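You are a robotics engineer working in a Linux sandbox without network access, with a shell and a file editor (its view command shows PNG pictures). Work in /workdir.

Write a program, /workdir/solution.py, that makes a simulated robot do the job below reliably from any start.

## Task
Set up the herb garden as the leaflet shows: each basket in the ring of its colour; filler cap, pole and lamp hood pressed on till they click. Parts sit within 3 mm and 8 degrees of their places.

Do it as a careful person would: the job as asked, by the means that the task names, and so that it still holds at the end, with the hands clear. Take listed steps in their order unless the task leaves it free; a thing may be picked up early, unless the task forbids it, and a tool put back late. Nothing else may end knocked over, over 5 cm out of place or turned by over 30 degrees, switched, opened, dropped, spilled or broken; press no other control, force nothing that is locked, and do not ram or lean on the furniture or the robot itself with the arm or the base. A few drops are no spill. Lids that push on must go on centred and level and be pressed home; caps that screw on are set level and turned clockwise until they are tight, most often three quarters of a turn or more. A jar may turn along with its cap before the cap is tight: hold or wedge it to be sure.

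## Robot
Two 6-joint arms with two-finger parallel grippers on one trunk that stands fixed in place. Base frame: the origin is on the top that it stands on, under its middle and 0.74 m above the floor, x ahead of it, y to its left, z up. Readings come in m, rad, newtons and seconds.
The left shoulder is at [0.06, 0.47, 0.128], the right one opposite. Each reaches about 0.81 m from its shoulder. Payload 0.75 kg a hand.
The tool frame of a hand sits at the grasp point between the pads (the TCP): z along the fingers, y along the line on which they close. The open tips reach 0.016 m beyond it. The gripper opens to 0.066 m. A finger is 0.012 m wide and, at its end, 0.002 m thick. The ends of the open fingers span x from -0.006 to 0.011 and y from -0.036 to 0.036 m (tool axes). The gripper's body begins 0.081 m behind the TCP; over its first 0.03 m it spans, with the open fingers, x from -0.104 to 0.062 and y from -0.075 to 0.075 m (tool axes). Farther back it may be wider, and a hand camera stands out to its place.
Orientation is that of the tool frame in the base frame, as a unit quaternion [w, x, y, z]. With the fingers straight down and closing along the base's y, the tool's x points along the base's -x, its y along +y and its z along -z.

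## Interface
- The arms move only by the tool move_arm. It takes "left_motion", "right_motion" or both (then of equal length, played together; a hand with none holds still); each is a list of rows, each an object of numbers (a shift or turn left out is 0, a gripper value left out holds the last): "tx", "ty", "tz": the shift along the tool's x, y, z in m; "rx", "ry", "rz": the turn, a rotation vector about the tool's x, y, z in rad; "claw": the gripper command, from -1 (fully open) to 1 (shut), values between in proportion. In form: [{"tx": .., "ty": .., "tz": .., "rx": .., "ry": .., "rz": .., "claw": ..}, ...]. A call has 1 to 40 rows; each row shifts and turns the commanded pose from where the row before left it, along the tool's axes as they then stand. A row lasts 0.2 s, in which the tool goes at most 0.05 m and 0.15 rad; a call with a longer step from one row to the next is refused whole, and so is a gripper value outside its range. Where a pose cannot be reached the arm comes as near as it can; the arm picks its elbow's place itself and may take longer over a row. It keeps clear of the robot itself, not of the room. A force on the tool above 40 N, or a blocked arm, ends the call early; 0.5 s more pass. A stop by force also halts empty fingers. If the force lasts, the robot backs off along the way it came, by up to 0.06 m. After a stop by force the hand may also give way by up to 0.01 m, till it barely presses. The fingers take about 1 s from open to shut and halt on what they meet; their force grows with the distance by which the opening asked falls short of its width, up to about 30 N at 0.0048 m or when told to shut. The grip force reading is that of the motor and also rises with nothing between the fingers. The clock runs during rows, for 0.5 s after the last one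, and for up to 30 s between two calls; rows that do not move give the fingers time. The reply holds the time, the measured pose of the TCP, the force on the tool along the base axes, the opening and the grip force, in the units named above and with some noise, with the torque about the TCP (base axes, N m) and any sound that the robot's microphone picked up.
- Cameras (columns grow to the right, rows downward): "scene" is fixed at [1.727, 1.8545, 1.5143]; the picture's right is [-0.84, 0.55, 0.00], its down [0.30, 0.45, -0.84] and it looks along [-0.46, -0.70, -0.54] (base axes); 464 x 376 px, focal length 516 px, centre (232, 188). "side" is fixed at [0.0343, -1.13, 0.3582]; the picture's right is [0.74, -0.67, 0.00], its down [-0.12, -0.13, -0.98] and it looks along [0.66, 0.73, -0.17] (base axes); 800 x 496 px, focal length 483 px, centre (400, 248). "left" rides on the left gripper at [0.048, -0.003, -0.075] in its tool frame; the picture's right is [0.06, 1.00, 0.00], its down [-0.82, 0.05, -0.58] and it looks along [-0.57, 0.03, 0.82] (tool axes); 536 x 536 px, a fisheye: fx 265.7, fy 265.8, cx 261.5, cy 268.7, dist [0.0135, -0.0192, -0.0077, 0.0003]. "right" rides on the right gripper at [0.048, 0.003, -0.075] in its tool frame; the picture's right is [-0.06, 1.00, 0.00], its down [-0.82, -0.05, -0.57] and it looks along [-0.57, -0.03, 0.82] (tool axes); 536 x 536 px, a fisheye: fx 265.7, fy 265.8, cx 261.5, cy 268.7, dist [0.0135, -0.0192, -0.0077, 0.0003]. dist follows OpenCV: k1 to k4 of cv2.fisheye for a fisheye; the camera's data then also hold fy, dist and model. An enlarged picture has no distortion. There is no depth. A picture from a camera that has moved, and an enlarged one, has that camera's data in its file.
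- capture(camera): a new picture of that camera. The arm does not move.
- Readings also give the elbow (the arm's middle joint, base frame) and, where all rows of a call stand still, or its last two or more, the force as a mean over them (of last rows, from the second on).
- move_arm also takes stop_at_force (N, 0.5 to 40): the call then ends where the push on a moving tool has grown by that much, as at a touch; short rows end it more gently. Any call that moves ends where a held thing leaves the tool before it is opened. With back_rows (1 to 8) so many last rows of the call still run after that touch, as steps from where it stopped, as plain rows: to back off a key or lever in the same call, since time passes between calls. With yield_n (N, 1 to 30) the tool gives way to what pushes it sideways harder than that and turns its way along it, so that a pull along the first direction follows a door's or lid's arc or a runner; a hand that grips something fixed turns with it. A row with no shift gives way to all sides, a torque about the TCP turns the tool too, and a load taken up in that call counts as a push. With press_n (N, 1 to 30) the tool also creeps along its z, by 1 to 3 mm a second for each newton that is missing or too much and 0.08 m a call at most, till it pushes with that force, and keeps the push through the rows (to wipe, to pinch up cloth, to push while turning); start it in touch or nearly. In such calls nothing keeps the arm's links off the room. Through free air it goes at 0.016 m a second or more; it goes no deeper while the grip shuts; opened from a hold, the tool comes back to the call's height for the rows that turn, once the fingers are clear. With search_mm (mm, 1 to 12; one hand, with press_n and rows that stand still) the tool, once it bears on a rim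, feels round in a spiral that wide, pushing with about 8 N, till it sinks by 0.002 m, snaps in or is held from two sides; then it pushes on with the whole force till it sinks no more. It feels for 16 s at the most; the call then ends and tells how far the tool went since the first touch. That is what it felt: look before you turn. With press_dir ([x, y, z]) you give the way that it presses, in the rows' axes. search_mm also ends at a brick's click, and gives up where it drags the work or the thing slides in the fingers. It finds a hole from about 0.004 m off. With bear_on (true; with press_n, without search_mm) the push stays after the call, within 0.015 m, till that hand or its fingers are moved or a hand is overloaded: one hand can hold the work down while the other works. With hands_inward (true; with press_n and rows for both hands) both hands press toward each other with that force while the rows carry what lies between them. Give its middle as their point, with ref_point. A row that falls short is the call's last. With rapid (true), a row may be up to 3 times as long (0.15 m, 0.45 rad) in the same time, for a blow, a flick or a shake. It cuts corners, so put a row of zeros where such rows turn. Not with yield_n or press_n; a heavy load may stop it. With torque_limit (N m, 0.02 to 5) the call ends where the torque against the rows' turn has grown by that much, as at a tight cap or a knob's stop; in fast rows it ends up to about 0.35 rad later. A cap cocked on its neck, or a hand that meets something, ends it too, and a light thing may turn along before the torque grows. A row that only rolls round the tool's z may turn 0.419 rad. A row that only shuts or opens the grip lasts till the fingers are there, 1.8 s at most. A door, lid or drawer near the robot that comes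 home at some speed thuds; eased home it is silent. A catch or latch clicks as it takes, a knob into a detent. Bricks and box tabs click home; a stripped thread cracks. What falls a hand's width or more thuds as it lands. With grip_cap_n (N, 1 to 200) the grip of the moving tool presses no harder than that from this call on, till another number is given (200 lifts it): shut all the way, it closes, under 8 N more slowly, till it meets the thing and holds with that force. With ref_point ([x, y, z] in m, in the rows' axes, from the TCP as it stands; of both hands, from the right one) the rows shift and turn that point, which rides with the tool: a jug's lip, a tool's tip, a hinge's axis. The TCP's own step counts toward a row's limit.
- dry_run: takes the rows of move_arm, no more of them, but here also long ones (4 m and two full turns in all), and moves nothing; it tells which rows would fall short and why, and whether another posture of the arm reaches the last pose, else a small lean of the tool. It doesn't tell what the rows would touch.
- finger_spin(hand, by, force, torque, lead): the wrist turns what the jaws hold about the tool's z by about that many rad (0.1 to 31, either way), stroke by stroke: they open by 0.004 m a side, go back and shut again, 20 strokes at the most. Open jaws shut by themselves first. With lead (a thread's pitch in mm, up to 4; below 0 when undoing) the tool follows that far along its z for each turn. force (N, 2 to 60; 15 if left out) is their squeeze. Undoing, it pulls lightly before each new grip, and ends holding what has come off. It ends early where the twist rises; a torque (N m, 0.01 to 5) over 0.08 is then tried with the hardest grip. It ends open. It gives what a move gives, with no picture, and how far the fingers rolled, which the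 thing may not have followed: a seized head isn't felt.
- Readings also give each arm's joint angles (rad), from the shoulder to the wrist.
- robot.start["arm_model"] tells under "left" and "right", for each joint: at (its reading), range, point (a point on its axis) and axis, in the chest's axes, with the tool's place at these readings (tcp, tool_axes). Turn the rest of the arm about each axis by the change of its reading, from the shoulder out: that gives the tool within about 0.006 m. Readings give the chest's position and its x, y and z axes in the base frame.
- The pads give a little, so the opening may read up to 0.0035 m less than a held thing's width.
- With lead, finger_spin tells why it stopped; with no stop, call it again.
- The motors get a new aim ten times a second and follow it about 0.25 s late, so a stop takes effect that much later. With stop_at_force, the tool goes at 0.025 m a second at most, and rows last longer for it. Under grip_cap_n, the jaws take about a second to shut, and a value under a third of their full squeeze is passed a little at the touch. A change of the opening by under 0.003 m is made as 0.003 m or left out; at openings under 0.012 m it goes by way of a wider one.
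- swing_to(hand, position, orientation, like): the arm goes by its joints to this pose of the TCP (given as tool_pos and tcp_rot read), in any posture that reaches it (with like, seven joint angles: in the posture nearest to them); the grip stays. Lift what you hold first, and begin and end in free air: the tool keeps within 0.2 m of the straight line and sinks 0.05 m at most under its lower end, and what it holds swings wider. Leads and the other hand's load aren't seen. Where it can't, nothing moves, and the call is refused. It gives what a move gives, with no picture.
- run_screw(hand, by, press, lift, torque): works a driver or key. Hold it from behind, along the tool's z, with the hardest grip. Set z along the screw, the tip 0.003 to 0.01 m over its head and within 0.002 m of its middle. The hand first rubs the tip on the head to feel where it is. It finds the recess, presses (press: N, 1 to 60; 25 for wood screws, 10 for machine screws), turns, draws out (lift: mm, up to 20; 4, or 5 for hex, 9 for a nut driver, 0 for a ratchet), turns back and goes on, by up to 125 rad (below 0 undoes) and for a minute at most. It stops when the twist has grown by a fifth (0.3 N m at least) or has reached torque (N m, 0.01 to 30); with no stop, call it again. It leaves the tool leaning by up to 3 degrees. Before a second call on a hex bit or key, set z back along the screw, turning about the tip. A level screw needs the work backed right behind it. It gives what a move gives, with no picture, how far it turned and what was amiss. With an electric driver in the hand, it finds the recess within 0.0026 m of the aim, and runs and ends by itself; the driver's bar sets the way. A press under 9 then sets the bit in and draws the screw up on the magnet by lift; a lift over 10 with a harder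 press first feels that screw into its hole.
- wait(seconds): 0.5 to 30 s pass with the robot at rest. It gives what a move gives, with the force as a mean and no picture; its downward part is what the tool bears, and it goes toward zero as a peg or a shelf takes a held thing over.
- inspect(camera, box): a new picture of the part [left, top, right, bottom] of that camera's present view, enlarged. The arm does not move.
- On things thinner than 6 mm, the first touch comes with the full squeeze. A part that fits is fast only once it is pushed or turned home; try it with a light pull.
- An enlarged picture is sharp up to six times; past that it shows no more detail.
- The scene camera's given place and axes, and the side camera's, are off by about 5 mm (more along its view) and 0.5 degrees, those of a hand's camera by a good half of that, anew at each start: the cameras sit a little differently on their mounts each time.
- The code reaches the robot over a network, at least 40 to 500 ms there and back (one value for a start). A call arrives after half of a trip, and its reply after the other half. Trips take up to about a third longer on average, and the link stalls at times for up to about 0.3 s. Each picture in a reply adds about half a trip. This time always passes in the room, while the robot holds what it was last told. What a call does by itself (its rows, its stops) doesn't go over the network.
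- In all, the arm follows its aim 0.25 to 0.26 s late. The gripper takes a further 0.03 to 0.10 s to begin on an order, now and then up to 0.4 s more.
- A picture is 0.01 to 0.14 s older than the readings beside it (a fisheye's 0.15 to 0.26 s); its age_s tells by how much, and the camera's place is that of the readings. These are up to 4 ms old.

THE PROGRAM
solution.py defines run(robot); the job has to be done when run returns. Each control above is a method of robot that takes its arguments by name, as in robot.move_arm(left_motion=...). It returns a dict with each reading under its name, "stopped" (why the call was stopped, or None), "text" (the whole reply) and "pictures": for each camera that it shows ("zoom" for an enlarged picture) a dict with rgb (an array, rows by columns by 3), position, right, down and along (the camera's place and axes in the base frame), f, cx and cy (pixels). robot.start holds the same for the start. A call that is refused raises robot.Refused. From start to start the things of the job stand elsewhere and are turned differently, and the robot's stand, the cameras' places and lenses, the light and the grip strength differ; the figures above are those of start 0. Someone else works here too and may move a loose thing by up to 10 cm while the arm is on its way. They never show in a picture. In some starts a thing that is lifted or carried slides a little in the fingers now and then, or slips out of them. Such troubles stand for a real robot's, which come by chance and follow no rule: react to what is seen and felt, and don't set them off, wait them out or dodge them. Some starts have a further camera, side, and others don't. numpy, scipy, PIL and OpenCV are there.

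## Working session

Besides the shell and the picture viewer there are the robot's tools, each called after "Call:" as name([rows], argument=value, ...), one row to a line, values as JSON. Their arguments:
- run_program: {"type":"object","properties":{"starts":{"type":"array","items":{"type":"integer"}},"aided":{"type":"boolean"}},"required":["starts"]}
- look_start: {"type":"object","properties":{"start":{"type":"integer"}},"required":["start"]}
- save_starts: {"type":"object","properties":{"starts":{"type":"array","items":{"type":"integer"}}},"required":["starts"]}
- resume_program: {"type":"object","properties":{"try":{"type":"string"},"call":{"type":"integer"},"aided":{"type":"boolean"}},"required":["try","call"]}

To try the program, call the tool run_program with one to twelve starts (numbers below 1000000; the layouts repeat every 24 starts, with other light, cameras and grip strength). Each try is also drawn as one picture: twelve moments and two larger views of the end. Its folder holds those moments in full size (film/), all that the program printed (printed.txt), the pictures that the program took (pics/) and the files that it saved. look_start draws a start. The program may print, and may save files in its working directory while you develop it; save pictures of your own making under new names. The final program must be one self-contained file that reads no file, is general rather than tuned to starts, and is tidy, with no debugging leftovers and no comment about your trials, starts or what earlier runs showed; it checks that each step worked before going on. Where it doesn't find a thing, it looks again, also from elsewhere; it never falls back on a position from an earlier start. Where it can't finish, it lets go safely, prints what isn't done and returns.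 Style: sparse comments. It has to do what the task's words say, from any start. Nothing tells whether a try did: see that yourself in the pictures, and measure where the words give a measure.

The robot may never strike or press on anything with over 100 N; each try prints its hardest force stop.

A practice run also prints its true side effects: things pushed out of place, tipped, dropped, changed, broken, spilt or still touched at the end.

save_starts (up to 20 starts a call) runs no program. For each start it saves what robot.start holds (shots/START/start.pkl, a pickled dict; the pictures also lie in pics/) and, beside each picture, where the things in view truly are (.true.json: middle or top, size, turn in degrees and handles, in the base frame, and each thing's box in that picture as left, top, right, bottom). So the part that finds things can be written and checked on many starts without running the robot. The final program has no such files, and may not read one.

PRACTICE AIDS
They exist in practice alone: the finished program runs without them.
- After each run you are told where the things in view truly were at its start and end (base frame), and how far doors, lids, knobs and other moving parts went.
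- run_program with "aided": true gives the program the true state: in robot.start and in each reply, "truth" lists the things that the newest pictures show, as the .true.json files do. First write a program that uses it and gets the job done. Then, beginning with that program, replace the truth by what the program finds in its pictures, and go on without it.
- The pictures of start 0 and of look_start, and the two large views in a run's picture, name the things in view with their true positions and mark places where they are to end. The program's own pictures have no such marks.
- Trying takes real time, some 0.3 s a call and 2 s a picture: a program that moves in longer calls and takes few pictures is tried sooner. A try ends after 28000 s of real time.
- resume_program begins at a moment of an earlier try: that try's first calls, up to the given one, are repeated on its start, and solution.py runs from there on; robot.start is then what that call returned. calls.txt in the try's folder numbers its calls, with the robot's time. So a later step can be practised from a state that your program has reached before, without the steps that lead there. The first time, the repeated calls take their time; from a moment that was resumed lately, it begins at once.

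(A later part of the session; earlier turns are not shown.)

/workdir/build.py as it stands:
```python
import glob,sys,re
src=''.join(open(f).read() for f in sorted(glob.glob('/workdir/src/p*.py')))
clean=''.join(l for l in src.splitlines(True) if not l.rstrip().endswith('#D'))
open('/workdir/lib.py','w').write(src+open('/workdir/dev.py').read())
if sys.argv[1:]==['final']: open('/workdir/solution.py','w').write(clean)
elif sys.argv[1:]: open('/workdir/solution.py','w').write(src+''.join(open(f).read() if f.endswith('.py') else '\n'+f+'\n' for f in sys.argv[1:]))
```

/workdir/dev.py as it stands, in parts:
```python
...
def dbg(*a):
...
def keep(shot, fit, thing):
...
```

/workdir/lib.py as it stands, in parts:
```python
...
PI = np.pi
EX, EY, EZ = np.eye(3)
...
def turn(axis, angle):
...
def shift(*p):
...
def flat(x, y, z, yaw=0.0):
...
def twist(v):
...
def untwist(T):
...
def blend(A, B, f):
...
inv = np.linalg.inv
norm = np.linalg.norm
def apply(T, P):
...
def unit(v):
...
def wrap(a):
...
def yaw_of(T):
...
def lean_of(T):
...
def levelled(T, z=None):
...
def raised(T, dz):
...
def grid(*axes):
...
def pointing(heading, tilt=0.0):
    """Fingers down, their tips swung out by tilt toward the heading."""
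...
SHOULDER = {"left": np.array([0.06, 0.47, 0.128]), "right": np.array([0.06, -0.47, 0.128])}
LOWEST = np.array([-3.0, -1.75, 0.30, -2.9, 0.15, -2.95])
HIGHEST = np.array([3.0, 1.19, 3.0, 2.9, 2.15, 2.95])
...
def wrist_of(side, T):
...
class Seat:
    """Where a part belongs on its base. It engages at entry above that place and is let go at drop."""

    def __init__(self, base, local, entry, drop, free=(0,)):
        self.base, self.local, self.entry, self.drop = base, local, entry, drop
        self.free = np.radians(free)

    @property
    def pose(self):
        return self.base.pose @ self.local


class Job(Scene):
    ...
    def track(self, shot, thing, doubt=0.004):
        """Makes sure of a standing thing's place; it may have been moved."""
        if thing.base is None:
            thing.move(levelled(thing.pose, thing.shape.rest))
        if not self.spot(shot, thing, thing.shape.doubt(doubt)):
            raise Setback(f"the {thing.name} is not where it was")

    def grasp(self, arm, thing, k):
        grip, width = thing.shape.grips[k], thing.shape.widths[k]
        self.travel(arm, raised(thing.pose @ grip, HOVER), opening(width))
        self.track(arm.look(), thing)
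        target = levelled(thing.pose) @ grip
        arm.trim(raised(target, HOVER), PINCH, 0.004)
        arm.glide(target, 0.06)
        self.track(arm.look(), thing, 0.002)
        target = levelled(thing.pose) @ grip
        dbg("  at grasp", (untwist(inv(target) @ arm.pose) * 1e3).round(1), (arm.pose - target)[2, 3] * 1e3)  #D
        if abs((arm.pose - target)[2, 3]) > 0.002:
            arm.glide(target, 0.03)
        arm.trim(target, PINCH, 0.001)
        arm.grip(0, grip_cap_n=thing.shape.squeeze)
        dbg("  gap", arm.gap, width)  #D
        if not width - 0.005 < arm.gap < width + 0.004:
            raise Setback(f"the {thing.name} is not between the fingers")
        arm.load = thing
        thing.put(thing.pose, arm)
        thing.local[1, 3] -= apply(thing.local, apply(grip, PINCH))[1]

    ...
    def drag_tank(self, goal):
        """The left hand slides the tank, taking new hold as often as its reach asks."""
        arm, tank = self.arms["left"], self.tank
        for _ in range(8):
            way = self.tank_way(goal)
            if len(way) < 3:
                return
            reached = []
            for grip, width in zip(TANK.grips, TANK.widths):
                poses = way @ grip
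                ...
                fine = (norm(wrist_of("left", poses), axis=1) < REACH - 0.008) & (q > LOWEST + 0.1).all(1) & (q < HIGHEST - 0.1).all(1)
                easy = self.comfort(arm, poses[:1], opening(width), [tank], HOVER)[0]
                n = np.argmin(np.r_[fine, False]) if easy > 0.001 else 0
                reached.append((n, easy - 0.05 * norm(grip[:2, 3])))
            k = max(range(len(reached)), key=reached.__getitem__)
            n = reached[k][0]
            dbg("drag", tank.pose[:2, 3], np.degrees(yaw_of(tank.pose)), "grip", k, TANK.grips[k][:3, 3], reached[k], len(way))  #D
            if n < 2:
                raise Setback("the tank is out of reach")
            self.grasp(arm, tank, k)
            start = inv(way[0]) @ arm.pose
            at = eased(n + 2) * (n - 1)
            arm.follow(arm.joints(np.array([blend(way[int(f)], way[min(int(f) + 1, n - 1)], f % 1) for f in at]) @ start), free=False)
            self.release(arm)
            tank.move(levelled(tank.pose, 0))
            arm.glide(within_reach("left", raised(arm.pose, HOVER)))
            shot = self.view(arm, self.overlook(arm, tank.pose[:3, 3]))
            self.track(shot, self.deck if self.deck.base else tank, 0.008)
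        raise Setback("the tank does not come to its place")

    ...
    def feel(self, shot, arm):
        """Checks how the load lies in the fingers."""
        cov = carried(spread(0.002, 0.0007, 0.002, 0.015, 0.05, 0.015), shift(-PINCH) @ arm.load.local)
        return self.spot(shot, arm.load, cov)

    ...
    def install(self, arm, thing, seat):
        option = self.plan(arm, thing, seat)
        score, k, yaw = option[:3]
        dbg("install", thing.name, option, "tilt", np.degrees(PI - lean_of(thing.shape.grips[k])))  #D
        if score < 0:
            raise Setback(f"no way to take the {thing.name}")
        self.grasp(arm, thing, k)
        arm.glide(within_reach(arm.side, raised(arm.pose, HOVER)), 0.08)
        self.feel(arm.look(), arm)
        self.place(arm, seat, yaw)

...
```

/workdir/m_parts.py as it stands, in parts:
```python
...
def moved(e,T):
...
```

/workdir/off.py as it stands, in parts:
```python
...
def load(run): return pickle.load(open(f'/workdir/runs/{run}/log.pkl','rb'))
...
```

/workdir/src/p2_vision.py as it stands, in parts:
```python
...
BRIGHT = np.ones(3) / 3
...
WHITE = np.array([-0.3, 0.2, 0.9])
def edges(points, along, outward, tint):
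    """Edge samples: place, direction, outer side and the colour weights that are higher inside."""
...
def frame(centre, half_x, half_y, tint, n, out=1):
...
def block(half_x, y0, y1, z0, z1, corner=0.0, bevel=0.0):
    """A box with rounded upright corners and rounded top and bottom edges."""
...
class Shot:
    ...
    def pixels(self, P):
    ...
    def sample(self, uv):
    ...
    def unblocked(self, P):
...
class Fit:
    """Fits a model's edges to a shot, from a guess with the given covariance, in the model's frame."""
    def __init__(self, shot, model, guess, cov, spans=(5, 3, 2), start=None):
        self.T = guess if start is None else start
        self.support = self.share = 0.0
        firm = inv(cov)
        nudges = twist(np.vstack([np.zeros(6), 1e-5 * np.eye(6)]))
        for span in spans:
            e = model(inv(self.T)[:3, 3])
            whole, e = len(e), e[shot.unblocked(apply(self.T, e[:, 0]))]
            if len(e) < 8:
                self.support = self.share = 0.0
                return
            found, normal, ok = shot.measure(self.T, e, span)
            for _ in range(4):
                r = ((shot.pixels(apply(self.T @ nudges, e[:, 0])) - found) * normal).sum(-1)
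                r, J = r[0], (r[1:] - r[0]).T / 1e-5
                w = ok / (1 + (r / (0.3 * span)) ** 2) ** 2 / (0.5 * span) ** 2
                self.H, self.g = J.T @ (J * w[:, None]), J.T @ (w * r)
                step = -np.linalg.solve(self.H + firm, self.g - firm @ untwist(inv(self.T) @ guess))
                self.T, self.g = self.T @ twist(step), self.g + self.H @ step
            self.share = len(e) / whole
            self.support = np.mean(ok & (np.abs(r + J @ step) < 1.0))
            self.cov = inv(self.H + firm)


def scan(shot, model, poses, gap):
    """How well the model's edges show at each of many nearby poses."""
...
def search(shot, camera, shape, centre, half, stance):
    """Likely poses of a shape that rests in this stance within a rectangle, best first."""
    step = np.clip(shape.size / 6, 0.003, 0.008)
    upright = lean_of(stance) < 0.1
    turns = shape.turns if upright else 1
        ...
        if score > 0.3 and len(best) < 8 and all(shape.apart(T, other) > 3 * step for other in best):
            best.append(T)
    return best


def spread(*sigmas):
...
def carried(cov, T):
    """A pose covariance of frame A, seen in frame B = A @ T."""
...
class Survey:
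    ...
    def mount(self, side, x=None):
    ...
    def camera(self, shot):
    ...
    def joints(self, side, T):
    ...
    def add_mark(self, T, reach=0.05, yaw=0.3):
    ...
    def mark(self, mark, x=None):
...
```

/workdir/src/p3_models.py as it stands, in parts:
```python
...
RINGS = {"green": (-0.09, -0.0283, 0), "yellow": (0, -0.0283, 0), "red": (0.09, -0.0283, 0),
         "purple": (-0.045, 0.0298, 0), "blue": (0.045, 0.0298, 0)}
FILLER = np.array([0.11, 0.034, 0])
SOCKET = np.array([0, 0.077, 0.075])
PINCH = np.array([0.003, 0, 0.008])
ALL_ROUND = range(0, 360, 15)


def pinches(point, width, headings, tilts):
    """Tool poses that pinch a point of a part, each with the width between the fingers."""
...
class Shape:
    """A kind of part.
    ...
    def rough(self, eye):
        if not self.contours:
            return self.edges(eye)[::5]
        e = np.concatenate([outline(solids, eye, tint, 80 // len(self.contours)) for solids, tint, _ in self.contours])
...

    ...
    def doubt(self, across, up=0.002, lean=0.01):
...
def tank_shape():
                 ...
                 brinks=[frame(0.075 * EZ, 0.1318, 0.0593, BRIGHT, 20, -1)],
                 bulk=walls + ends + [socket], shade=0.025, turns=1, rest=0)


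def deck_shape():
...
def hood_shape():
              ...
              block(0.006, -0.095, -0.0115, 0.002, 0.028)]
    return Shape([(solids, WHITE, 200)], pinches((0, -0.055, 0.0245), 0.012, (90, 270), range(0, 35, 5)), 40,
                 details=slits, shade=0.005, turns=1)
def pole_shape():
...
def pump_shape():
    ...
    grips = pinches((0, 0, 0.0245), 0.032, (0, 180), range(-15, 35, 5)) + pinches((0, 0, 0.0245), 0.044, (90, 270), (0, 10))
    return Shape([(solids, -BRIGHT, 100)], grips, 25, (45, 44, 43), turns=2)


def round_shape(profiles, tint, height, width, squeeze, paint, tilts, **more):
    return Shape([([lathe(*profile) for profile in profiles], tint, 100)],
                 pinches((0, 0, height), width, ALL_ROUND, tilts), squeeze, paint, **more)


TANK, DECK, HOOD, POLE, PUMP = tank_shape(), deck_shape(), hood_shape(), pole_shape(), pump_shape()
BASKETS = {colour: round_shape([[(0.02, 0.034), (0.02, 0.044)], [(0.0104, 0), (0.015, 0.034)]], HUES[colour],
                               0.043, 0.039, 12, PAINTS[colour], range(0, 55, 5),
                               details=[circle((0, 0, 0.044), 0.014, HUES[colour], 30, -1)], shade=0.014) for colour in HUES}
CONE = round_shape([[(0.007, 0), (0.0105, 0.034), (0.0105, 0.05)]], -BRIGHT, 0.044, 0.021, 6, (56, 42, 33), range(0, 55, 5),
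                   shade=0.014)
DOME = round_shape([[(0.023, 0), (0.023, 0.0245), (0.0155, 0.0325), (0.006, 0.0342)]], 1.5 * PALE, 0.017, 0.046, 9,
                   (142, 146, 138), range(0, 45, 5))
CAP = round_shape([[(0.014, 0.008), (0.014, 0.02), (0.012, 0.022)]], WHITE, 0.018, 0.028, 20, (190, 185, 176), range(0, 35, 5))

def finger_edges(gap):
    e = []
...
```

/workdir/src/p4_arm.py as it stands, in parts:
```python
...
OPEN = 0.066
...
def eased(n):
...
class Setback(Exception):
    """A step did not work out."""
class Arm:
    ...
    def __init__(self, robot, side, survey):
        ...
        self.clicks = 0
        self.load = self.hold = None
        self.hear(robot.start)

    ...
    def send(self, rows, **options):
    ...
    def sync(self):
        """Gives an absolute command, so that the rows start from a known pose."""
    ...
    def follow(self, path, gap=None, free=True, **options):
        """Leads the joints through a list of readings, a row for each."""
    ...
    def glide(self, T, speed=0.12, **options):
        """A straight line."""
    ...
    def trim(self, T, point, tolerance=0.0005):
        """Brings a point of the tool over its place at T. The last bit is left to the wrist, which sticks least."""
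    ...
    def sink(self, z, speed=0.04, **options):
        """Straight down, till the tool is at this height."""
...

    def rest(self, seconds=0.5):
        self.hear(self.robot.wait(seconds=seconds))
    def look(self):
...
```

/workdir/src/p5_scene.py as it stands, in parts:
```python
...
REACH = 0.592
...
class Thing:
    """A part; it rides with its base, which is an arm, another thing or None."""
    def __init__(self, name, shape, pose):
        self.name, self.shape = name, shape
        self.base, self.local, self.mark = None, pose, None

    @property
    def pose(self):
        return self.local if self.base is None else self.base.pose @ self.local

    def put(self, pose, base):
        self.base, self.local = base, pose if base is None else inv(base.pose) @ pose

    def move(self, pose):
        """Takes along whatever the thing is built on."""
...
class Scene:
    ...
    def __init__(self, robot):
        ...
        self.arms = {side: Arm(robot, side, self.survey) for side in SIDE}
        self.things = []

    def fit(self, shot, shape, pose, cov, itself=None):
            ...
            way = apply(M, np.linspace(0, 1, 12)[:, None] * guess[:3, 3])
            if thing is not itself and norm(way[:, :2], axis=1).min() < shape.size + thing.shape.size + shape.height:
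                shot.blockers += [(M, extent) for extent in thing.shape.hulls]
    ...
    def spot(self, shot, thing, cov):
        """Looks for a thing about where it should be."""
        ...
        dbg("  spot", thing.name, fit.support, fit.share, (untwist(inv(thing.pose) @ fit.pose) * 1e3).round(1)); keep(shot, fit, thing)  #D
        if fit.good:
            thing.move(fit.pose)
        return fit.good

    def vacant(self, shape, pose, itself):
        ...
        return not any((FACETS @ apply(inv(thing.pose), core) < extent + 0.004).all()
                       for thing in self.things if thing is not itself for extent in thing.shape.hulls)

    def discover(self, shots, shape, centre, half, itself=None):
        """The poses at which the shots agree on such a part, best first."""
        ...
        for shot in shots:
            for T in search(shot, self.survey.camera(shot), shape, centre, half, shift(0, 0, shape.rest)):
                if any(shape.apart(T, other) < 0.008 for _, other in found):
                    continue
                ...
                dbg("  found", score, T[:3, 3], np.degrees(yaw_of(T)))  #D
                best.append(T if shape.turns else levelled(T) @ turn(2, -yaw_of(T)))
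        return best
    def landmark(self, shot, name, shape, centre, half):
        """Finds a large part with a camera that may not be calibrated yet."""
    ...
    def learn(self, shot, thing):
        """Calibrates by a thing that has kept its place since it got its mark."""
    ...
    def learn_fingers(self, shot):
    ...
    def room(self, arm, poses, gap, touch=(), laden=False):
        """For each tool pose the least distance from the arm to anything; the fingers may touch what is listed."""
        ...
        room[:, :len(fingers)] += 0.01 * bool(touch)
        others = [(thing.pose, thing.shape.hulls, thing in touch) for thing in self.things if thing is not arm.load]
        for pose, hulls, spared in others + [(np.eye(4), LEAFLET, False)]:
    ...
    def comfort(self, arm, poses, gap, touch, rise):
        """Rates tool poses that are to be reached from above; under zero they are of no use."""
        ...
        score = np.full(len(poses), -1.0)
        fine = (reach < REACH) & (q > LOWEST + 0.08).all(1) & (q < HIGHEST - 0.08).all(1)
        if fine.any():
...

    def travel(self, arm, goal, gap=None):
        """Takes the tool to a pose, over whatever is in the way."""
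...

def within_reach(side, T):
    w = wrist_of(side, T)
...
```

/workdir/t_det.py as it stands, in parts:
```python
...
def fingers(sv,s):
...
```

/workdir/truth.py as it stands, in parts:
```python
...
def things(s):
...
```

View /tmp/m.png

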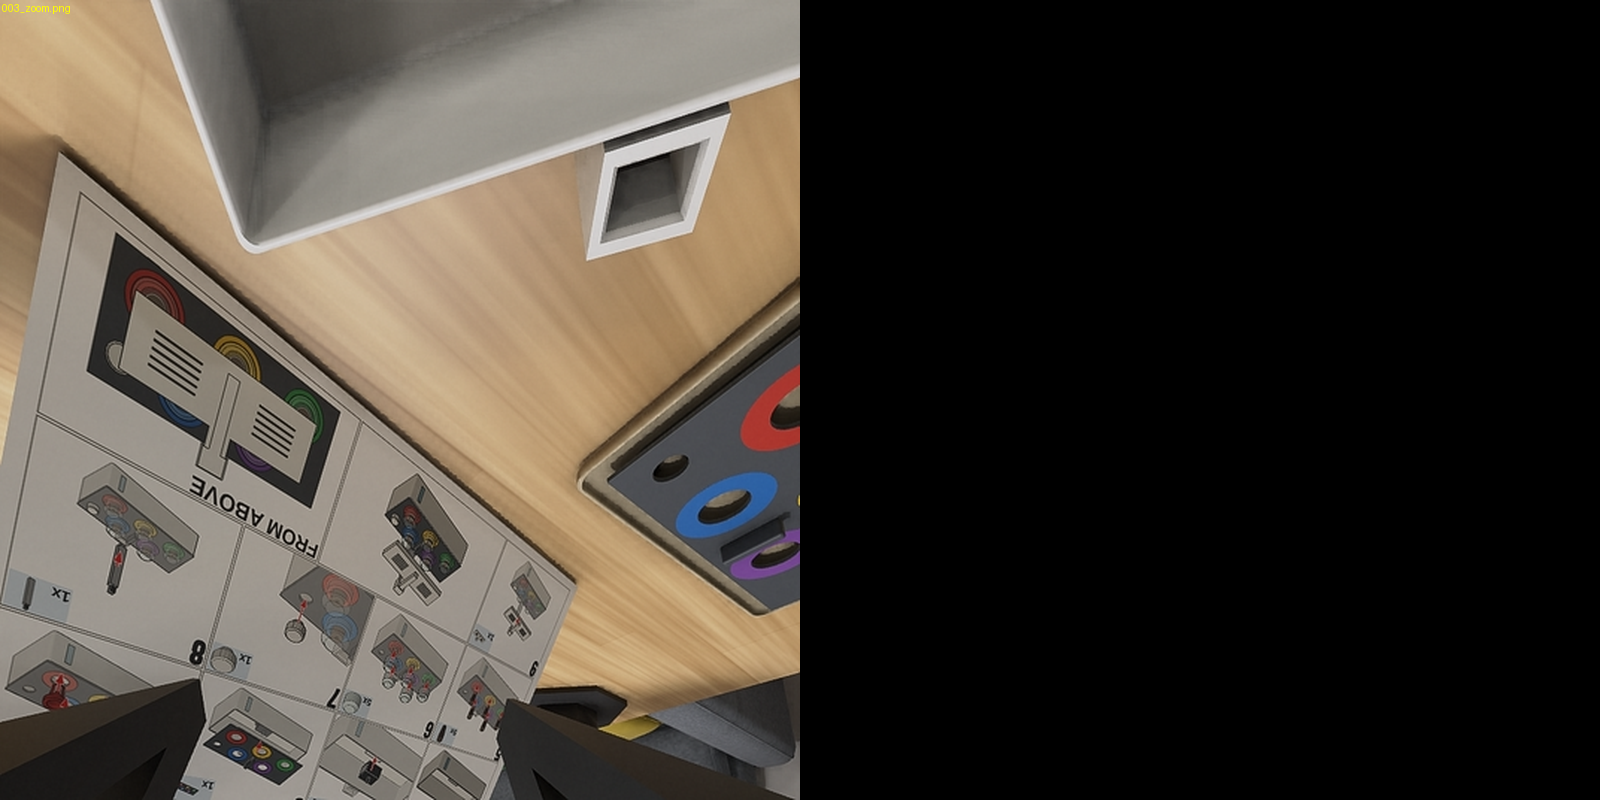

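```bash
cd /workdir && cp -r src old/src_011 && python3 - <<'EOF'
import re
def sub(path, a, b, n=1):
    s=open(path).read()
    assert s.count(a)>=1, (path,a)
    s=s.replace(a,b) if n==0 else s.replace(a,b,n)
    open(path,'w').write(s)

# vision: plain fit first
sub('src/p2_vision.py','''    T = guess
    for part in (1, 0.3):
        if part * doubt * scale > 1.5:
            score = scan(shot, shape.rough, T @ twist(part * draws), np.clip(0.7 * part * doubt, 0.0015, 0.008))
            T = T @ twist(part * np.average(draws, 0, np.exp(60 * (score - score.max()))))
    return Fit(shot, shape.edges, guess, cov, [s for s in (14, 10, 7, 5, 4, 3, 2) if s <= max(5, doubt * scale)], T)
''','''    plain = Fit(shot, shape.edges, guess, cov, (5, 4, 3, 2))
    if plain.support > 0.88:
        return plain
    T = guess
    for part in (1, 0.3):
        if part * doubt * scale > 1.5:
            score = scan(shot, shape.rough, T @ twist(part * draws), np.clip(0.7 * part * doubt, 0.0015, 0.008))
            T = T @ twist(part * np.average(draws, 0, np.exp(60 * (score - score.max()))))
    wide = Fit(shot, shape.edges, guess, cov, [s for s in (14, 10, 7, 5, 4, 3, 2) if s <= max(5, doubt * scale)], T)
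    return wide if wide.support > plain.support + 0.02 else plain
''')

# models
sub('src/p3_models.py','''                 bulk=walls + ends + [socket], shade=0.025, turns=1, rest=0)''',
'''                 bulk=walls + ends + [socket, block(0.0265, -0.0205, 0.0205, 0, 0.012)], shade=0.025, turns=1, rest=0)''')
sub('src/p3_models.py','''    return Shape([(solids, WHITE, 200)], pinches((0, -0.055, 0.0245), 0.012, (90, 270), range(0, 35, 5)), 40,''',
'''    return Shape([(solids, WHITE, 200)], pinches((0, -0.055, 0.0245), 0.012, [270], range(-10, 35, 5)), 40,''')
sub('src/p3_models.py','''    return Shape([(solids, -BRIGHT, 100)], grips, 25, (45, 44, 43), turns=2)''','''    return Shape([(solids, -BRIGHT, 100)], grips, 25, (45, 44, 43), turns=2)


def socket_shape():
    details = [frame(ZERO, 0.0125, 0.0085, -BRIGHT, 8), frame(ZERO, 0.0165, 0.0125, BRIGHT, 8)]
    return Shape([], pinches(ZERO, 0.033, [90], [0]), 25, details=details, bulk=[block(0.0165, -0.0125, 0.0125, -0.075, 0)], turns=2)''')
sub('src/p3_models.py','''TANK, DECK, HOOD, POLE, PUMP = tank_shape(), deck_shape(), hood_shape(), pole_shape(), pump_shape()''',
'''TANK, DECK, HOOD, POLE, PUMP, MOUTH = tank_shape(), deck_shape(), hood_shape(), pole_shape(), pump_shape(), socket_shape()''')
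sub('src/p3_models.py','''            return self.edges(eye)[::5]''','''            e = self.edges(eye)
            return e[::len(e) // 56]''')
sub('src/p3_models.py','''PINCH = np.array([0.003, 0, 0.008])
''','''PINCH = np.array([0.003, 0, 0.008])
TIP = np.array([0.003, 0, 0.016])
''')
sub('src/p3_models.py','''def finger_edges(gap):''','''def grille(shot, T):
    """How strongly bars show on the end of the pump that faces the camera; None if that end is not seen well."""
    eye = inv(T)[:3, 3]
    P = apply(T, grid([np.sign(eye[0]) * 0.022], np.linspace(-0.009, 0.009, 7), np.arange(0.011, 0.0229, 0.0005))).reshape(7, -1, 3)
    uv, seen = shot.pixels(P), shot.unblocked(P.reshape(-1, 3)).reshape(7, -1).all(1)
    if seen.sum() < 3 or norm(uv[3, 8] - uv[3, 0]) < 3.5:
        return None
    shade = np.log(shot.sample(uv[seen]).mean((0, 2)) + 3)
    shade -= np.polyval(np.polyfit(np.arange(24), shade, 1), np.arange(24))
    return abs(np.fft.fft(shade)[3]) / 12


def finger_edges(gap):''')

# arm
sub('src/p4_arm.py','''        self.load = self.hold = None
''','''        self.load, self.width = None, 0.0
''')
sub('src/p4_arm.py','''    def rest(self, seconds=0.5):''','''    def push(self, force, **options):
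        """Presses along the fingers with this force, and eases off again."""
        dbg("  before push", self.q, self.pose[:3, 3])  #D
        self.send([{"tz": 0.0}] * 15, press_n=force, **options)
        dbg("  pushed", force, self.q, self.pose[:3, 3], self.robot.last[self.side + "_contact_force"], self.robot.last[self.side + "_moment"])  #D
        self.aim = None

    def rest(self, seconds=0.5):''')
EOF
cat > /tmp/edit5.py <<'EOF'
def sub(path, a, b):
    s=open(path).read()
    assert s.count(a)==1, (path,a,s.count(a))
    open(path,'w').write(s.replace(a,b))
EOF
python3 - <<'EOF'
import sys; sys.path.insert(0,'/tmp')
from edit5 import sub
import os; os.chdir('/workdir')
p='src/p5_scene.py'
sub(p,'''        self.base, self.local, self.mark = None, pose, None
''','''        self.base, self.local = None, pose
        self.mark, self.lost = None, False
''')
sub(p,'''    def move(self, pose):''','''    @property
    def steady(self):
        """The pose, levelled if the part stands upright."""
        return levelled(self.pose) if lean_of(self.pose) < 0.1 else self.pose

    def move(self, pose):''')
sub(p,'''            if thing is not itself and norm(way[:, :2], axis=1).min() < shape.size + thing.shape.size + shape.height:''',
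'''            near = norm(way[:, :2], axis=1).min() < shape.size + thing.shape.size + shape.height
            if near and thing is not itself and not thing.lost:''')
sub(p,'''        if fit.good:
            thing.move(fit.pose)
        return fit.good
''','''        if fit.good:
            thing.put(fit.pose, thing.base)
        return fit
''')
sub(p,'''                       for thing in self.things if thing is not itself for extent in thing.shape.hulls)''',
'''                       for thing in self.things if thing is not itself and not thing.lost for extent in thing.shape.hulls)''')
sub(p,'''    def discover(self, shots, shape, centre, half, itself=None):''','''    def discover(self, shots, shape, centre, half, stance, itself=None):''')
sub(p,'''            for T in search(shot, self.survey.camera(shot), shape, centre, half, shift(0, 0, shape.rest)):
                if any''','''            for T in search(shot, self.survey.camera(shot), shape, centre, half, stance):
                if any''')
sub(p,'''                best.append(T if shape.turns else levelled(T) @ turn(2, -yaw_of(T)))''','''                best.append(T)''')
sub(p,'''        others = [(thing.pose, thing.shape.hulls, thing in touch) for thing in self.things if thing is not arm.load]''',
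'''        others = [(thing.pose, thing.shape.hulls, thing in touch) for thing in self.things if thing is not arm.load and not thing.lost]''')
sub(p,'''    def travel(self, arm, goal, gap=None):''','''    def vantages(self, arm, point, distance, swings=(0,), tilts=(15,)):
        """Free tool poses from which the hand's camera sees the point; swings turn them away from the arm's own heading."""
        aim = self.survey.mount(arm.side)[:3, 3] + distance * unit(np.array([-0.22, 0, 1]))
        heading = np.arctan2(*(point - SHOULDER[arm.side])[1::-1])
        found = []
        for swing in swings:
            wished = [raised(shift(point) @ pointing(heading + swing, np.radians(tilt)) @ shift(-aim), rise)
                      for rise in (0, 0.03, 0.06, 0.1) for tilt in tilts]
            poses = np.array([within_reach(arm.side, T) for T in wished])
            fine = within_limits(arm.joints(poses)) & (self.room(arm, poses, OPEN, laden=arm.load is not None) > 0.02)
            cost = norm((poses - wished)[:, :3, 3], axis=1) + 0.06 * np.arange(len(poses)) / len(tilts)
            if fine.any():
                found.append(poses[np.argmin(np.where(fine, cost, 9))])
        return found

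    def travel(self, arm, goal, gap=None):''')
sub(p,'''        fine = (reach < REACH) & (q > LOWEST + 0.08).all(1) & (q < HIGHEST - 0.08).all(1)''','''        fine = (reach < REACH) & within_limits(q)''')
sub(p,'''def within_reach(side, T):''','''def within_limits(q):
    return ((q > LOWEST + 0.08) & (q < HIGHEST - 0.08)).all(-1)


def within_reach(side, T):''')
EOF
cat > src/p6_job.py <<'EOF'


# ---------------------------------------------------------------- the job

LOOKOUTS = {"right": [(0.36, -0.36, 0.20, 20, 5), (0.33, -0.25, 0.17, -15, 30), (0.45, -0.27, 0.16, 75, 25),
                      (0.50, -0.20, 0.19, 25, 14), (0.49, -0.30, 0.19, 5, 12), (0.42, -0.08, 0.20, 60, 30)],
            "left": [(0.40, 0.42, 0.24, -8, 12), (0.38, 0.32, 0.19, 35, 25), (0.50, 0.36, 0.22, 5, 15),
                     (0.43, 0.14, 0.23, -40, 10), (0.40, 0.24, 0.20, -70, 30), (0.48, 0.12, 0.17, -15, 25)]}
PARKED = {"right": (0.36, -0.48, 0.24, 0, 5), "left": (0.36, 0.46, 0.26, 0, 5)}
HALF_TABLE = {"right": (np.array([0.5, -0.25]), (0.2, 0.25)), "left": (np.array([0.5, 0.42]), (0.2, 0.22))}
MIDDLE = np.array([0.5, 0.1]), (0.15, 0.15)
HOVER = 0.045
TRIES = 4


def stance(x, y, z, heading, tilt):
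    return shift(x, y, z) @ pointing(*np.radians([heading, tilt]))


def opening(width):
    return min(OPEN, max(width + 0.015, 0.024))


class Seat:
    """Where a part belongs on its base. It engages at entry above that place and is let go at drop."""

    def __init__(self, base, local, entry, drop, free=(0,), aside=(0, 0, 0.025), knob=None):
        self.base, self.local, self.entry, self.drop = base, local, entry, drop
        self.free, self.aside, self.knob = np.radians(free), aside, knob

    @property
    def pose(self):
        return self.local if self.base is None else levelled(self.base.pose) @ self.local


class Job(Scene):
    def view(self, arm, pose):
        self.travel(arm, pose, None if arm.load else OPEN)
        return arm.look()

    def take_stock(self):
        shots = {side: [self.view(self.arms[side], stance(*at)) for at in LOOKOUTS[side]] for side in ("right", "left")}
        marks = []
        for side, name, shape, area, order in (("right", "deck", DECK, HALF_TABLE["right"], (0, 1, 2, 3, 4)),
                                               ("left", "hood", HOOD, HALF_TABLE["left"], (0, 1, 2)),
                                               ("left", "tank", TANK, MIDDLE, (3, 4, 5))):
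            self.learn_fingers(shots[side][order[0]])
            thing = None
            for k in order:
                thing = thing or self.landmark(shots[side][k], name, shape, *area)
                if thing and k != order[0]:
                    self.learn(shots[side][k], thing)
            marks.append(thing)
        self.deck, self.hood, self.tank = marks
        self.things = list(marks)
        self.learn(shots["right"][5], self.tank)
        for thing in marks:
            thing.move(self.survey.mark(thing.mark))
        near = {"right": shots["right"][2:5], "left": shots["left"][:3]}

        def several(name, shape, side, count):
            poses = self.discover(near[side], shape, *HALF_TABLE[side], shift(0, 0, shape.rest))[:count]
            dbg(name, len(poses))  #D
            found = [Thing(name, shape, levelled(T, shape.rest)) for T in poses]
            self.things += found
            return found

        self.baskets = {colour: several(colour + " basket", shape, "right", 1)[0] for colour, shape in BASKETS.items()}
        self.cones = several("cone", CONE, "right", 5)
        self.pump = several("pump", PUMP, "left", 1)[0]
        self.domes = several("dome", DOME, "left", 5)
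        self.pole = several("pole", POLE, "left", 1)[0]
        self.cap = several("cap", CAP, "left", 1)[0]

    def park(self, arm):
        self.travel(arm, stance(*PARKED[arm.side]), OPEN)

    @property
    def garden(self):
        """The part by which the tank, with all that is on it, is best seen."""
        return self.deck if self.deck.base is self.tank else self.tank

    def track(self, shot, thing, doubt=0.004):
        """Makes sure of a standing thing's place; it may have been moved."""
        if thing is self.tank:
            thing = self.garden
        pose = thing.steady
        if thing is self.garden:
            pose = levelled(self.tank.pose, 0) @ inv(self.tank.pose) @ thing.pose
        fit = self.fit(shot, thing.shape, pose, thing.shape.doubt(doubt), thing)
        dbg("  track", thing.name, fit.support, fit.share, (untwist(inv(thing.pose) @ fit.pose) * 1e3).round(1)); keep(shot, fit, thing)  #D
        if fit.good:
            thing.move(fit.pose) if thing is self.garden else thing.put(fit.pose, thing.base)
        elif fit.share > 0.2:
            thing.lost = True
            raise Setback(f"the {thing.name} is not where it was")

    def seek(self, arm, thing):
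        centre, shots = levelled(thing.pose, 0)[:3, 3], []
        height = thing.pose[2, 3] if thing is self.garden else thing.shape.rest
        for pose in self.vantages(arm, centre, 0.3, (0, 0.9, -0.9), (15, 25, 35)):
            shots.append(self.view(arm, pose))
        found = self.discover(shots, thing.shape, centre, (0.13, 0.13), shift(0, 0, height), thing)
        if not found:
            raise RuntimeError(f"the {thing.name} is not to be seen")
        thing.move(levelled(found[0], height))
        thing.lost = False

    def face_pump(self, arm):
        """Finds the end of the pump that has the grille."""
        pump = self.pump
        swing = wrap(2 * (yaw_of(pump.pose) - np.arctan2(*(pump.pose[:3, 3] - SHOULDER[arm.side])[1::-1]))) / 2
        for pose in self.vantages(arm, apply(pump.pose, 0.015 * EZ), 0.16, (0.75 * swing, swing, swing - PI), (30, 20, 10)):
            shot = self.view(arm, pose)
            self.track(shot, pump)
            T = inv(self.survey.camera(shot)) @ pump.pose
            bars = grille(shot, T)
            dbg("grille", bars, inv(T)[:3, 3], np.degrees(yaw_of(pump.pose)))  #D
            if bars is not None and not 0.04 < bars < 0.07:
                if (bars > 0.05) != (inv(T)[0, 3] > 0):
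                    pump.put(pump.pose @ turn(2, PI), None)
                return
        raise Setback("the pump's grille is not to be seen")

    def grasp(self, arm, thing, k):
        grip, width = thing.shape.grips[k], thing.shape.widths[k]
        self.travel(arm, raised(thing.steady @ grip, HOVER), opening(width))
        self.track(arm.look(), thing)
        target = thing.steady @ grip
        arm.trim(raised(target, HOVER), PINCH, 0.004)
        arm.glide(target, 0.06)
        self.track(arm.look(), thing, 0.002)
        target = thing.steady @ grip
        dbg("  at grasp", (untwist(inv(target) @ arm.pose) * 1e3).round(1), (arm.pose - target)[2, 3] * 1e3)  #D
        if abs((arm.pose - target)[2, 3]) > 0.002:
            arm.glide(target, 0.03)
        arm.trim(target, PINCH, 0.001)
        arm.grip(0, grip_cap_n=thing.shape.squeeze)
        dbg("  gap", arm.gap, width)  #D
        if not max(width - 0.005, 0.001) < arm.gap < width + 0.004:
            thing.lost = True
            raise Setback(f"the {thing.name} is not between the fingers")
        self.home = Seat(None, thing.steady, 0.025, 0.002)
        arm.load, arm.width = thing, arm.gap
        thing.put(thing.pose, arm)
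        thing.local[1, 3] -= apply(thing.local, apply(grip, PINCH))[1]

    def release(self, arm, base=None):
        thing, arm.load = arm.load, None
        thing.put(thing.pose, base)
        arm.grip(opening(arm.width))
        self.rise(arm)

    def rise(self, arm, height=HOVER):
        arm.glide(within_reach(arm.side, raised(arm.pose, height)), 0.08)

    def drag_tank(self, goal):
        """The left hand slides the tank, taking new hold as often as its reach asks."""
        arm, tank = self.arms["left"], self.tank
        for _ in range(8):
            way = self.tank_way(goal)
            if len(way) < 3:
                return
            self.park(self.arms["right"])
            reached = []
            for grip, width in zip(TANK.grips, TANK.widths):
                poses = way @ grip
                fine = (norm(wrist_of("left", poses), axis=1) < REACH - 0.008) & within_limits(arm.joints(poses))
                easy = self.comfort(arm, poses[:1], opening(width), [tank], HOVER)[0]
                n = np.argmin(np.r_[fine, False]) if easy > 0.001 else 0
                reached.append((n, easy - 0.05 * norm(grip[:2, 3])))
            k = max(range(len(reached)), key=reached.__getitem__)
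            n = reached[k][0]
            dbg("drag", tank.pose[:2, 3], np.degrees(yaw_of(tank.pose)), "grip", k, TANK.grips[k][:3, 3], reached[k], len(way))  #D
            if n < 2:
                raise Setback("the tank is out of reach")
            self.grasp(arm, tank, k)
            start = inv(way[0]) @ arm.pose
            lead = np.clip(0.2 * wrap(yaw_of(way[n - 1]) - yaw_of(way[0])), -0.07, 0.07)
            at = eased(n + 2) * (n - 1)
            poses = np.array([blend(way[int(f)], way[min(int(f) + 1, n - 1)], f % 1) for f in at]) @ start
            poses[:, :3, :3] = (turn(2, lead * np.minimum(at / 6, 1)) @ poses)[:, :3, :3]
            arm.follow(arm.joints(poses), free=False)
            tank.put(way[n - 1], arm)
            self.release(arm)
            tank.move(way[n - 1])
            self.track(self.view(arm, self.vantages(arm, tank.pose[:3, 3], 0.3)[0]), tank, 0.008)
        raise Setback("the tank does not come to its place")

    def tank_way(self, goal):
        start = levelled(self.tank.pose, 0)
        twisted = wrap(yaw_of(goal) - yaw_of(start))
        stops = [np.r_[start[:2, 3], 0], np.r_[goal[:2, 3], twisted]]
        if abs(twisted) > 0.3:
            stops.insert(1, np.r_[self.stations["middle"][:2, 3], 0])
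            stops.insert(2, np.r_[self.stations["middle"][:2, 3], twisted])
        steps = [np.linspace(a, b, int(norm((b - a) / [0.008, 0.008, 0.06])) + 1, endpoint=False) for a, b in zip(stops, stops[1:])]
        way = np.concatenate(steps + [stops[-1:]])
        if norm((stops[-1] - stops[0]) / [0.018, 0.018, 0.12]) < 1:
            way = way[:1]
        return np.array([flat(x, y, 0, yaw_of(start) + a) for x, y, a in way])

    def plan(self, arm, thing, seat):
        """The grip that leaves the most room, both where the part is and at its seat."""
        shape = thing.shape
        picks = thing.steady @ shape.grips
        first = np.full(len(picks), -1.0)
        for width in set(shape.widths):
            first[shape.widths == width] = self.comfort(arm, picks[shape.widths == width], opening(width), [thing], HOVER)
        families = np.round(lean_of(shape.grips), 3) if not shape.turns else np.arange(len(picks))
        options = []
        thing.lost = True
        for family in set(families):
            k = np.argmax(np.where(families == family, first, -2))
            if first[k] > -0.002:
                second = self.turn_on(arm, seat, shape.grips[k], shape.widths[k])[0]
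                options.append((min(first[k], second) + 0.1 * (first[k] + second), k, first[k], second))
        thing.lost = False
        return max(options, default=(-1, 0))

    def turn_on(self, arm, seat, grip, width):
        """The best of the turns that a part so held may have on its seat."""
        places = raised(seat.pose, seat.drop) @ turn(2, seat.free) @ grip
        score = self.comfort(arm, places, opening(width), [seat.base], seat.entry + 0.01)
        return score.max(), seat.free[score.argmax()]

    def feel(self, shot, arm):
        """Checks how the load lies in the fingers."""
        cov = carried(spread(0.002, 0.0007, 0.002, 0.015, 0.05, 0.015), shift(-PINCH) @ arm.load.local)
        return self.spot(shot, arm.load, cov).good or self.spot(shot, arm.load, 9 * cov).good

    def sight(self, arm, seat, doubt):
        """Looks at the load and at where it is to go."""
        shot = arm.look()
        if seat.base:
            self.track(self.arms["left"].look() if arm.load is self.deck else shot, self.tank, doubt)
            if seat.base.shape in (MOUTH, POLE):
                self.spot(shot, seat.base, seat.base.shape.doubt(0.0015, 0.001))
        self.feel(shot, arm)

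    def place(self, arm, seat):
        thing = arm.load
        score, yaw = self.turn_on(arm, seat, inv(thing.local), arm.width)

        def over(height):
            return raised(seat.pose, height) @ turn(2, yaw) @ inv(thing.local)

        self.travel(arm, within_reach(arm.side, shift(seat.aside) @ over(seat.entry + 0.005)))
        self.sight(arm, seat, 0.005)
        arm.glide(over(seat.entry + 0.005), 0.06)
        self.sight(arm, seat, 0.002)
        arm.trim(over(seat.entry + 0.005), thing.local[:3, 3])
        for _ in range(2):
            high = thing.pose[2, 3] - seat.pose[2, 3] - seat.drop
            if high > 0.0015:
                arm.sink(arm.pose[2, 3] - high)
            dbg("  at place", (untwist(inv(seat.pose @ turn(2, yaw)) @ thing.pose) * 1e3).round(1))  #D
        self.feel(arm.look(), arm)
        self.release(arm, seat.base)
        thing.put(seat.pose @ turn(2, yaw), seat.base)

    def check(self, shot, thing, seat, proud=0.0):
        """Measures the part against its seat."""
        if thing is not self.deck:
            self.track(shot, self.tank, 0.002)
        fit = self.spot(shot, thing, thing.shape.doubt(0.002, 0.003, 0.05))
        dbg("  CHECK", thing.name, fit.good, (untwist(inv(seat.pose) @ thing.pose) * 1e3).round(1))  #D

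    def press(self, arm, thing, seat):
        """Pushes a part home with the shut fingertips."""
        poses = shift(apply(thing.pose, seat.knob)) @ pointing(np.radians(ALL_ROUND)) @ shift(-TIP)
        if thing.shape.turns:
            poses = shift(apply(thing.pose, seat.knob)) @ pointing(yaw_of(thing.pose) + np.array([0, PI])) @ shift(-TIP)
        target = poses[self.comfort(arm, poses, 0, [thing], 0.02).argmax()]
        self.travel(arm, raised(target, 0.012), 0)
        arm.grip(0, grip_cap_n=25)
        arm.trim(raised(target, 0.012), TIP)
        arm.sink(target[2, 3])
        clicks = arm.clicks
        for force in (12, 20, 30):
            arm.push(force)
            if arm.clicks > clicks:
                break
        arm.sync()
        dbg("  synced", arm.q, arm.pose[:3, 3], self.robot.last[arm.side + "_contact_force"])  #D
        self.rise(arm)
        arm.grip(OPEN)
        self.check(arm.look(), thing, seat)

    def install(self, arm, things, seats):
        """Takes the part that is easiest to get at to its seat."""
        self.drag_tank(self.station)
        if things[0] is self.pump:
            self.face_pump(arm)
        options = [self.plan(arm, thing, seat) for thing, seat in zip(things, seats)]
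        i = max(range(len(things)), key=options.__getitem__)
        thing, seat, (score, k) = things[i], seats[i], options[i][:2]
        dbg("install", thing.name, thing.pose[:3, 3], np.array(options[i]), "tilt", np.degrees(PI - lean_of(thing.shape.grips[k])))  #D
        if score < 0:
            raise Setback(f"no way to take the {thing.name}")
        self.grasp(arm, thing, k)
        self.rise(arm)
        self.feel(arm.look(), arm)
        self.place(arm, seat)
        self.check(arm.look(), thing, seat)
        if seat.knob is not None:
            self.press(arm, thing, seat)
        return thing

    def recover(self):
        for arm in self.arms.values():
            if arm.load:
                arm.rest(1.0)
                thing = arm.load
                if thing is self.tank:
                    self.release(arm)
                    thing.lost = True
                elif arm.gap < max(arm.width - 0.005, 0.002):
                    self.release(arm)
                    thing.lost = True
                else:
                    self.rise(arm)
                    self.place(arm, self.home)
            elif arm.pose[2, 3] < 0.15:
                arm.grip(opening(arm.gap))
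                self.rise(arm)

    def persist(self, arm, action, *args):
        for _ in range(TRIES):
            try:
                for thing in self.things:
                    if thing.lost:
                        self.seek(self.arms["left"] if thing is self.garden else arm, thing)
                return action(*args)
            except Setback as setback:
                print(setback)
                dbg("SETBACK", setback)  #D
                self.recover()
        raise RuntimeError("too many setbacks")

    def share_tank(self):
        """Both arms take the tank's place, so that they agree on it."""
        self.drag_tank(self.station)
        tank = self.tank
        tank.mark = self.survey.add_mark(levelled(tank.pose, 0), 0.005, 0.03)
        for side, swings in (("left", (0, -0.7)), ("right", (0, 0.5, -0.4))):
            arm = self.arms[side]
            for pose in self.vantages(arm, tank.pose[:3, 3], 0.29, swings):
                self.learn(self.view(arm, pose), tank)
            if side == "left":
                self.travel(arm, shift(tank.pose[:3, 3]) @ stance(-0.02, 0.22, 0.17, -85, 35))

    def work(self):
        left, right = self.arms["left"], self.arms["right"]
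        self.take_stock()
        tank, deck = self.tank, self.deck
        edge = max(apply(thing.pose, thing.shape.cloud)[:, 1].max() for thing in [deck, *self.baskets.values(), *self.cones])
        self.stations = {"middle": flat(0.46, 0.092, 0), "right": flat(0.45, max(0.015, edge + 0.09), 0), "left": flat(0.44, 0.14, 0)}
        self.station = self.stations["middle"]
        self.persist(left, self.install, left, [self.pump], [Seat(tank, shift(0, 0, 0.004), 0.009, 0.001, aside=(0, 0, 0.09))])
        self.station = self.stations["right"]
        self.persist(left, self.share_tank)
        self.persist(right, self.install, right, [deck], [Seat(tank, shift(0, 0, 0.079), 0.012, 0.0)])
        self.park(left)
        todo = {thing: Seat(deck, shift(RINGS[colour] - 0.034 * EZ), 0.034, 0.002, ALL_ROUND) for colour, thing in self.baskets.items()}
        while todo:
            del todo[self.persist(right, self.install, right, list(todo), list(todo.values()))]
        for arm, loose, height, entry, drop in ((right, self.cones, -0.03, 0.04, 0.007), (left, self.domes, 0.0, 0.02, 0.0005)):
            self.station, loose = self.stations[arm.side], list(loose)
            for at in sorted(RINGS.values(), key=lambda at: -norm(apply(deck.pose, at) - SHOULDER[arm.side])):
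                seat = Seat(deck, shift(at + height * EZ), entry, drop, ALL_ROUND)
                loose.remove(self.persist(arm, self.install, arm, loose, [seat] * len(loose)))
        self.persist(left, self.install, left, [self.cap], [Seat(deck, shift(FILLER - 0.008 * EZ), 0.008, 0.001, ALL_ROUND, knob=0.022 * EZ)])
        mouth = Thing("socket", MOUTH, None)
        mouth.base, mouth.local = tank, shift(SOCKET)
        self.persist(left, self.install, left, [self.pole], [Seat(mouth, shift(0, 0, -0.03), 0.03, 0.002, (0, 180), (0.0, 0.025, 0.01), 0.162 * EZ)])
        top = shift(0, 0, 0.137) @ turn(2, PI * (abs(wrap(yaw_of(self.pole.pose) - yaw_of(tank.pose))) > 2))
        self.persist(left, self.install, left, [self.hood], [Seat(self.pole, top, 0.025, 0.002, aside=(0.04, 0, 0.005), knob=0.03 * EZ)])
        for pose in self.vantages(left, tank.pose[:3, 3] + 0.1 * EZ, 0.3, (0.6, -0.6), (30, 40)):
            self.view(left, pose)
        self.park(left)


def run(robot):
    Job(robot).work()
EOF
sed -i 's/^        self.things = \[\]$/        self.things = []\n        self.robot = robot  #D/' src/p5_scene.py
python3 build.py dev.py && python3 -c "import lib" && grep -n "def steady" -A4 src/p5_scene.py
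```

```text
25:    def steady(self):
26-        """The pose, levelled if the part stands upright."""
27-        return levelled(self.pose) if lean_of(self.pose) < 0.1 else self.pose
28-
29-    def move(self, pose):
```

```bash
cd /workdir && python3 - <<'EOF'
import sys; sys.path.insert(0,'/tmp')
from edit5 import sub
p='src/p6_job.py'
sub(p,'''        for arm, loose, height, entry, drop in ((right, self.cones, -0.03, 0.04, 0.007), (left, self.domes, 0.0, 0.02, 0.0005)):
            self.station, loose = self.stations[arm.side], list(loose)
            for at in sorted(RINGS.values(), key=lambda at: -norm(apply(deck.pose, at) - SHOULDER[arm.side])):
                seat = Seat(deck, shift(at + height * EZ), entry, drop, ALL_ROUND)
                loose.remove(self.persist(arm, self.install, arm, loose, [seat] * len(loose)))
''','''        for arm, loose, seats in ((right, self.cones, [Seat(basket, shift(0, 0, 0.004), 0.04, 0.007, ALL_ROUND) for basket in self.baskets.values()]),
                                  (left, self.domes, [Seat(deck, shift(at), 0.02, 0.0005, ALL_ROUND) for at in RINGS.values()])):
            self.station, loose = self.stations[arm.side], list(loose)
            for seat in sorted(seats, key=lambda seat: -norm(seat.pose[:3, 3] - SHOULDER[arm.side])):
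                loose.remove(self.persist(arm, self.install, arm, loose, [seat] * len(loose)))
''')
sub(p,'''(untwist(inv(seat.pose) @ thing.pose) * 1e3).round(1))  #D
''','''((thing.pose - seat.pose)[:3, 3] * 1e3).round(1), lean_of(thing.pose), yaw_of(inv(seat.pose) @ thing.pose))  #D
        if thing is self.deck:
            thing.put(levelled(thing.pose, seat.pose[2, 3]), seat.base)
''')
EOF
cp /tmp/edit5.py /workdir/ed.py; python3 build.py dev.py && python3 -c "import lib"
```

```text
(no output)
```

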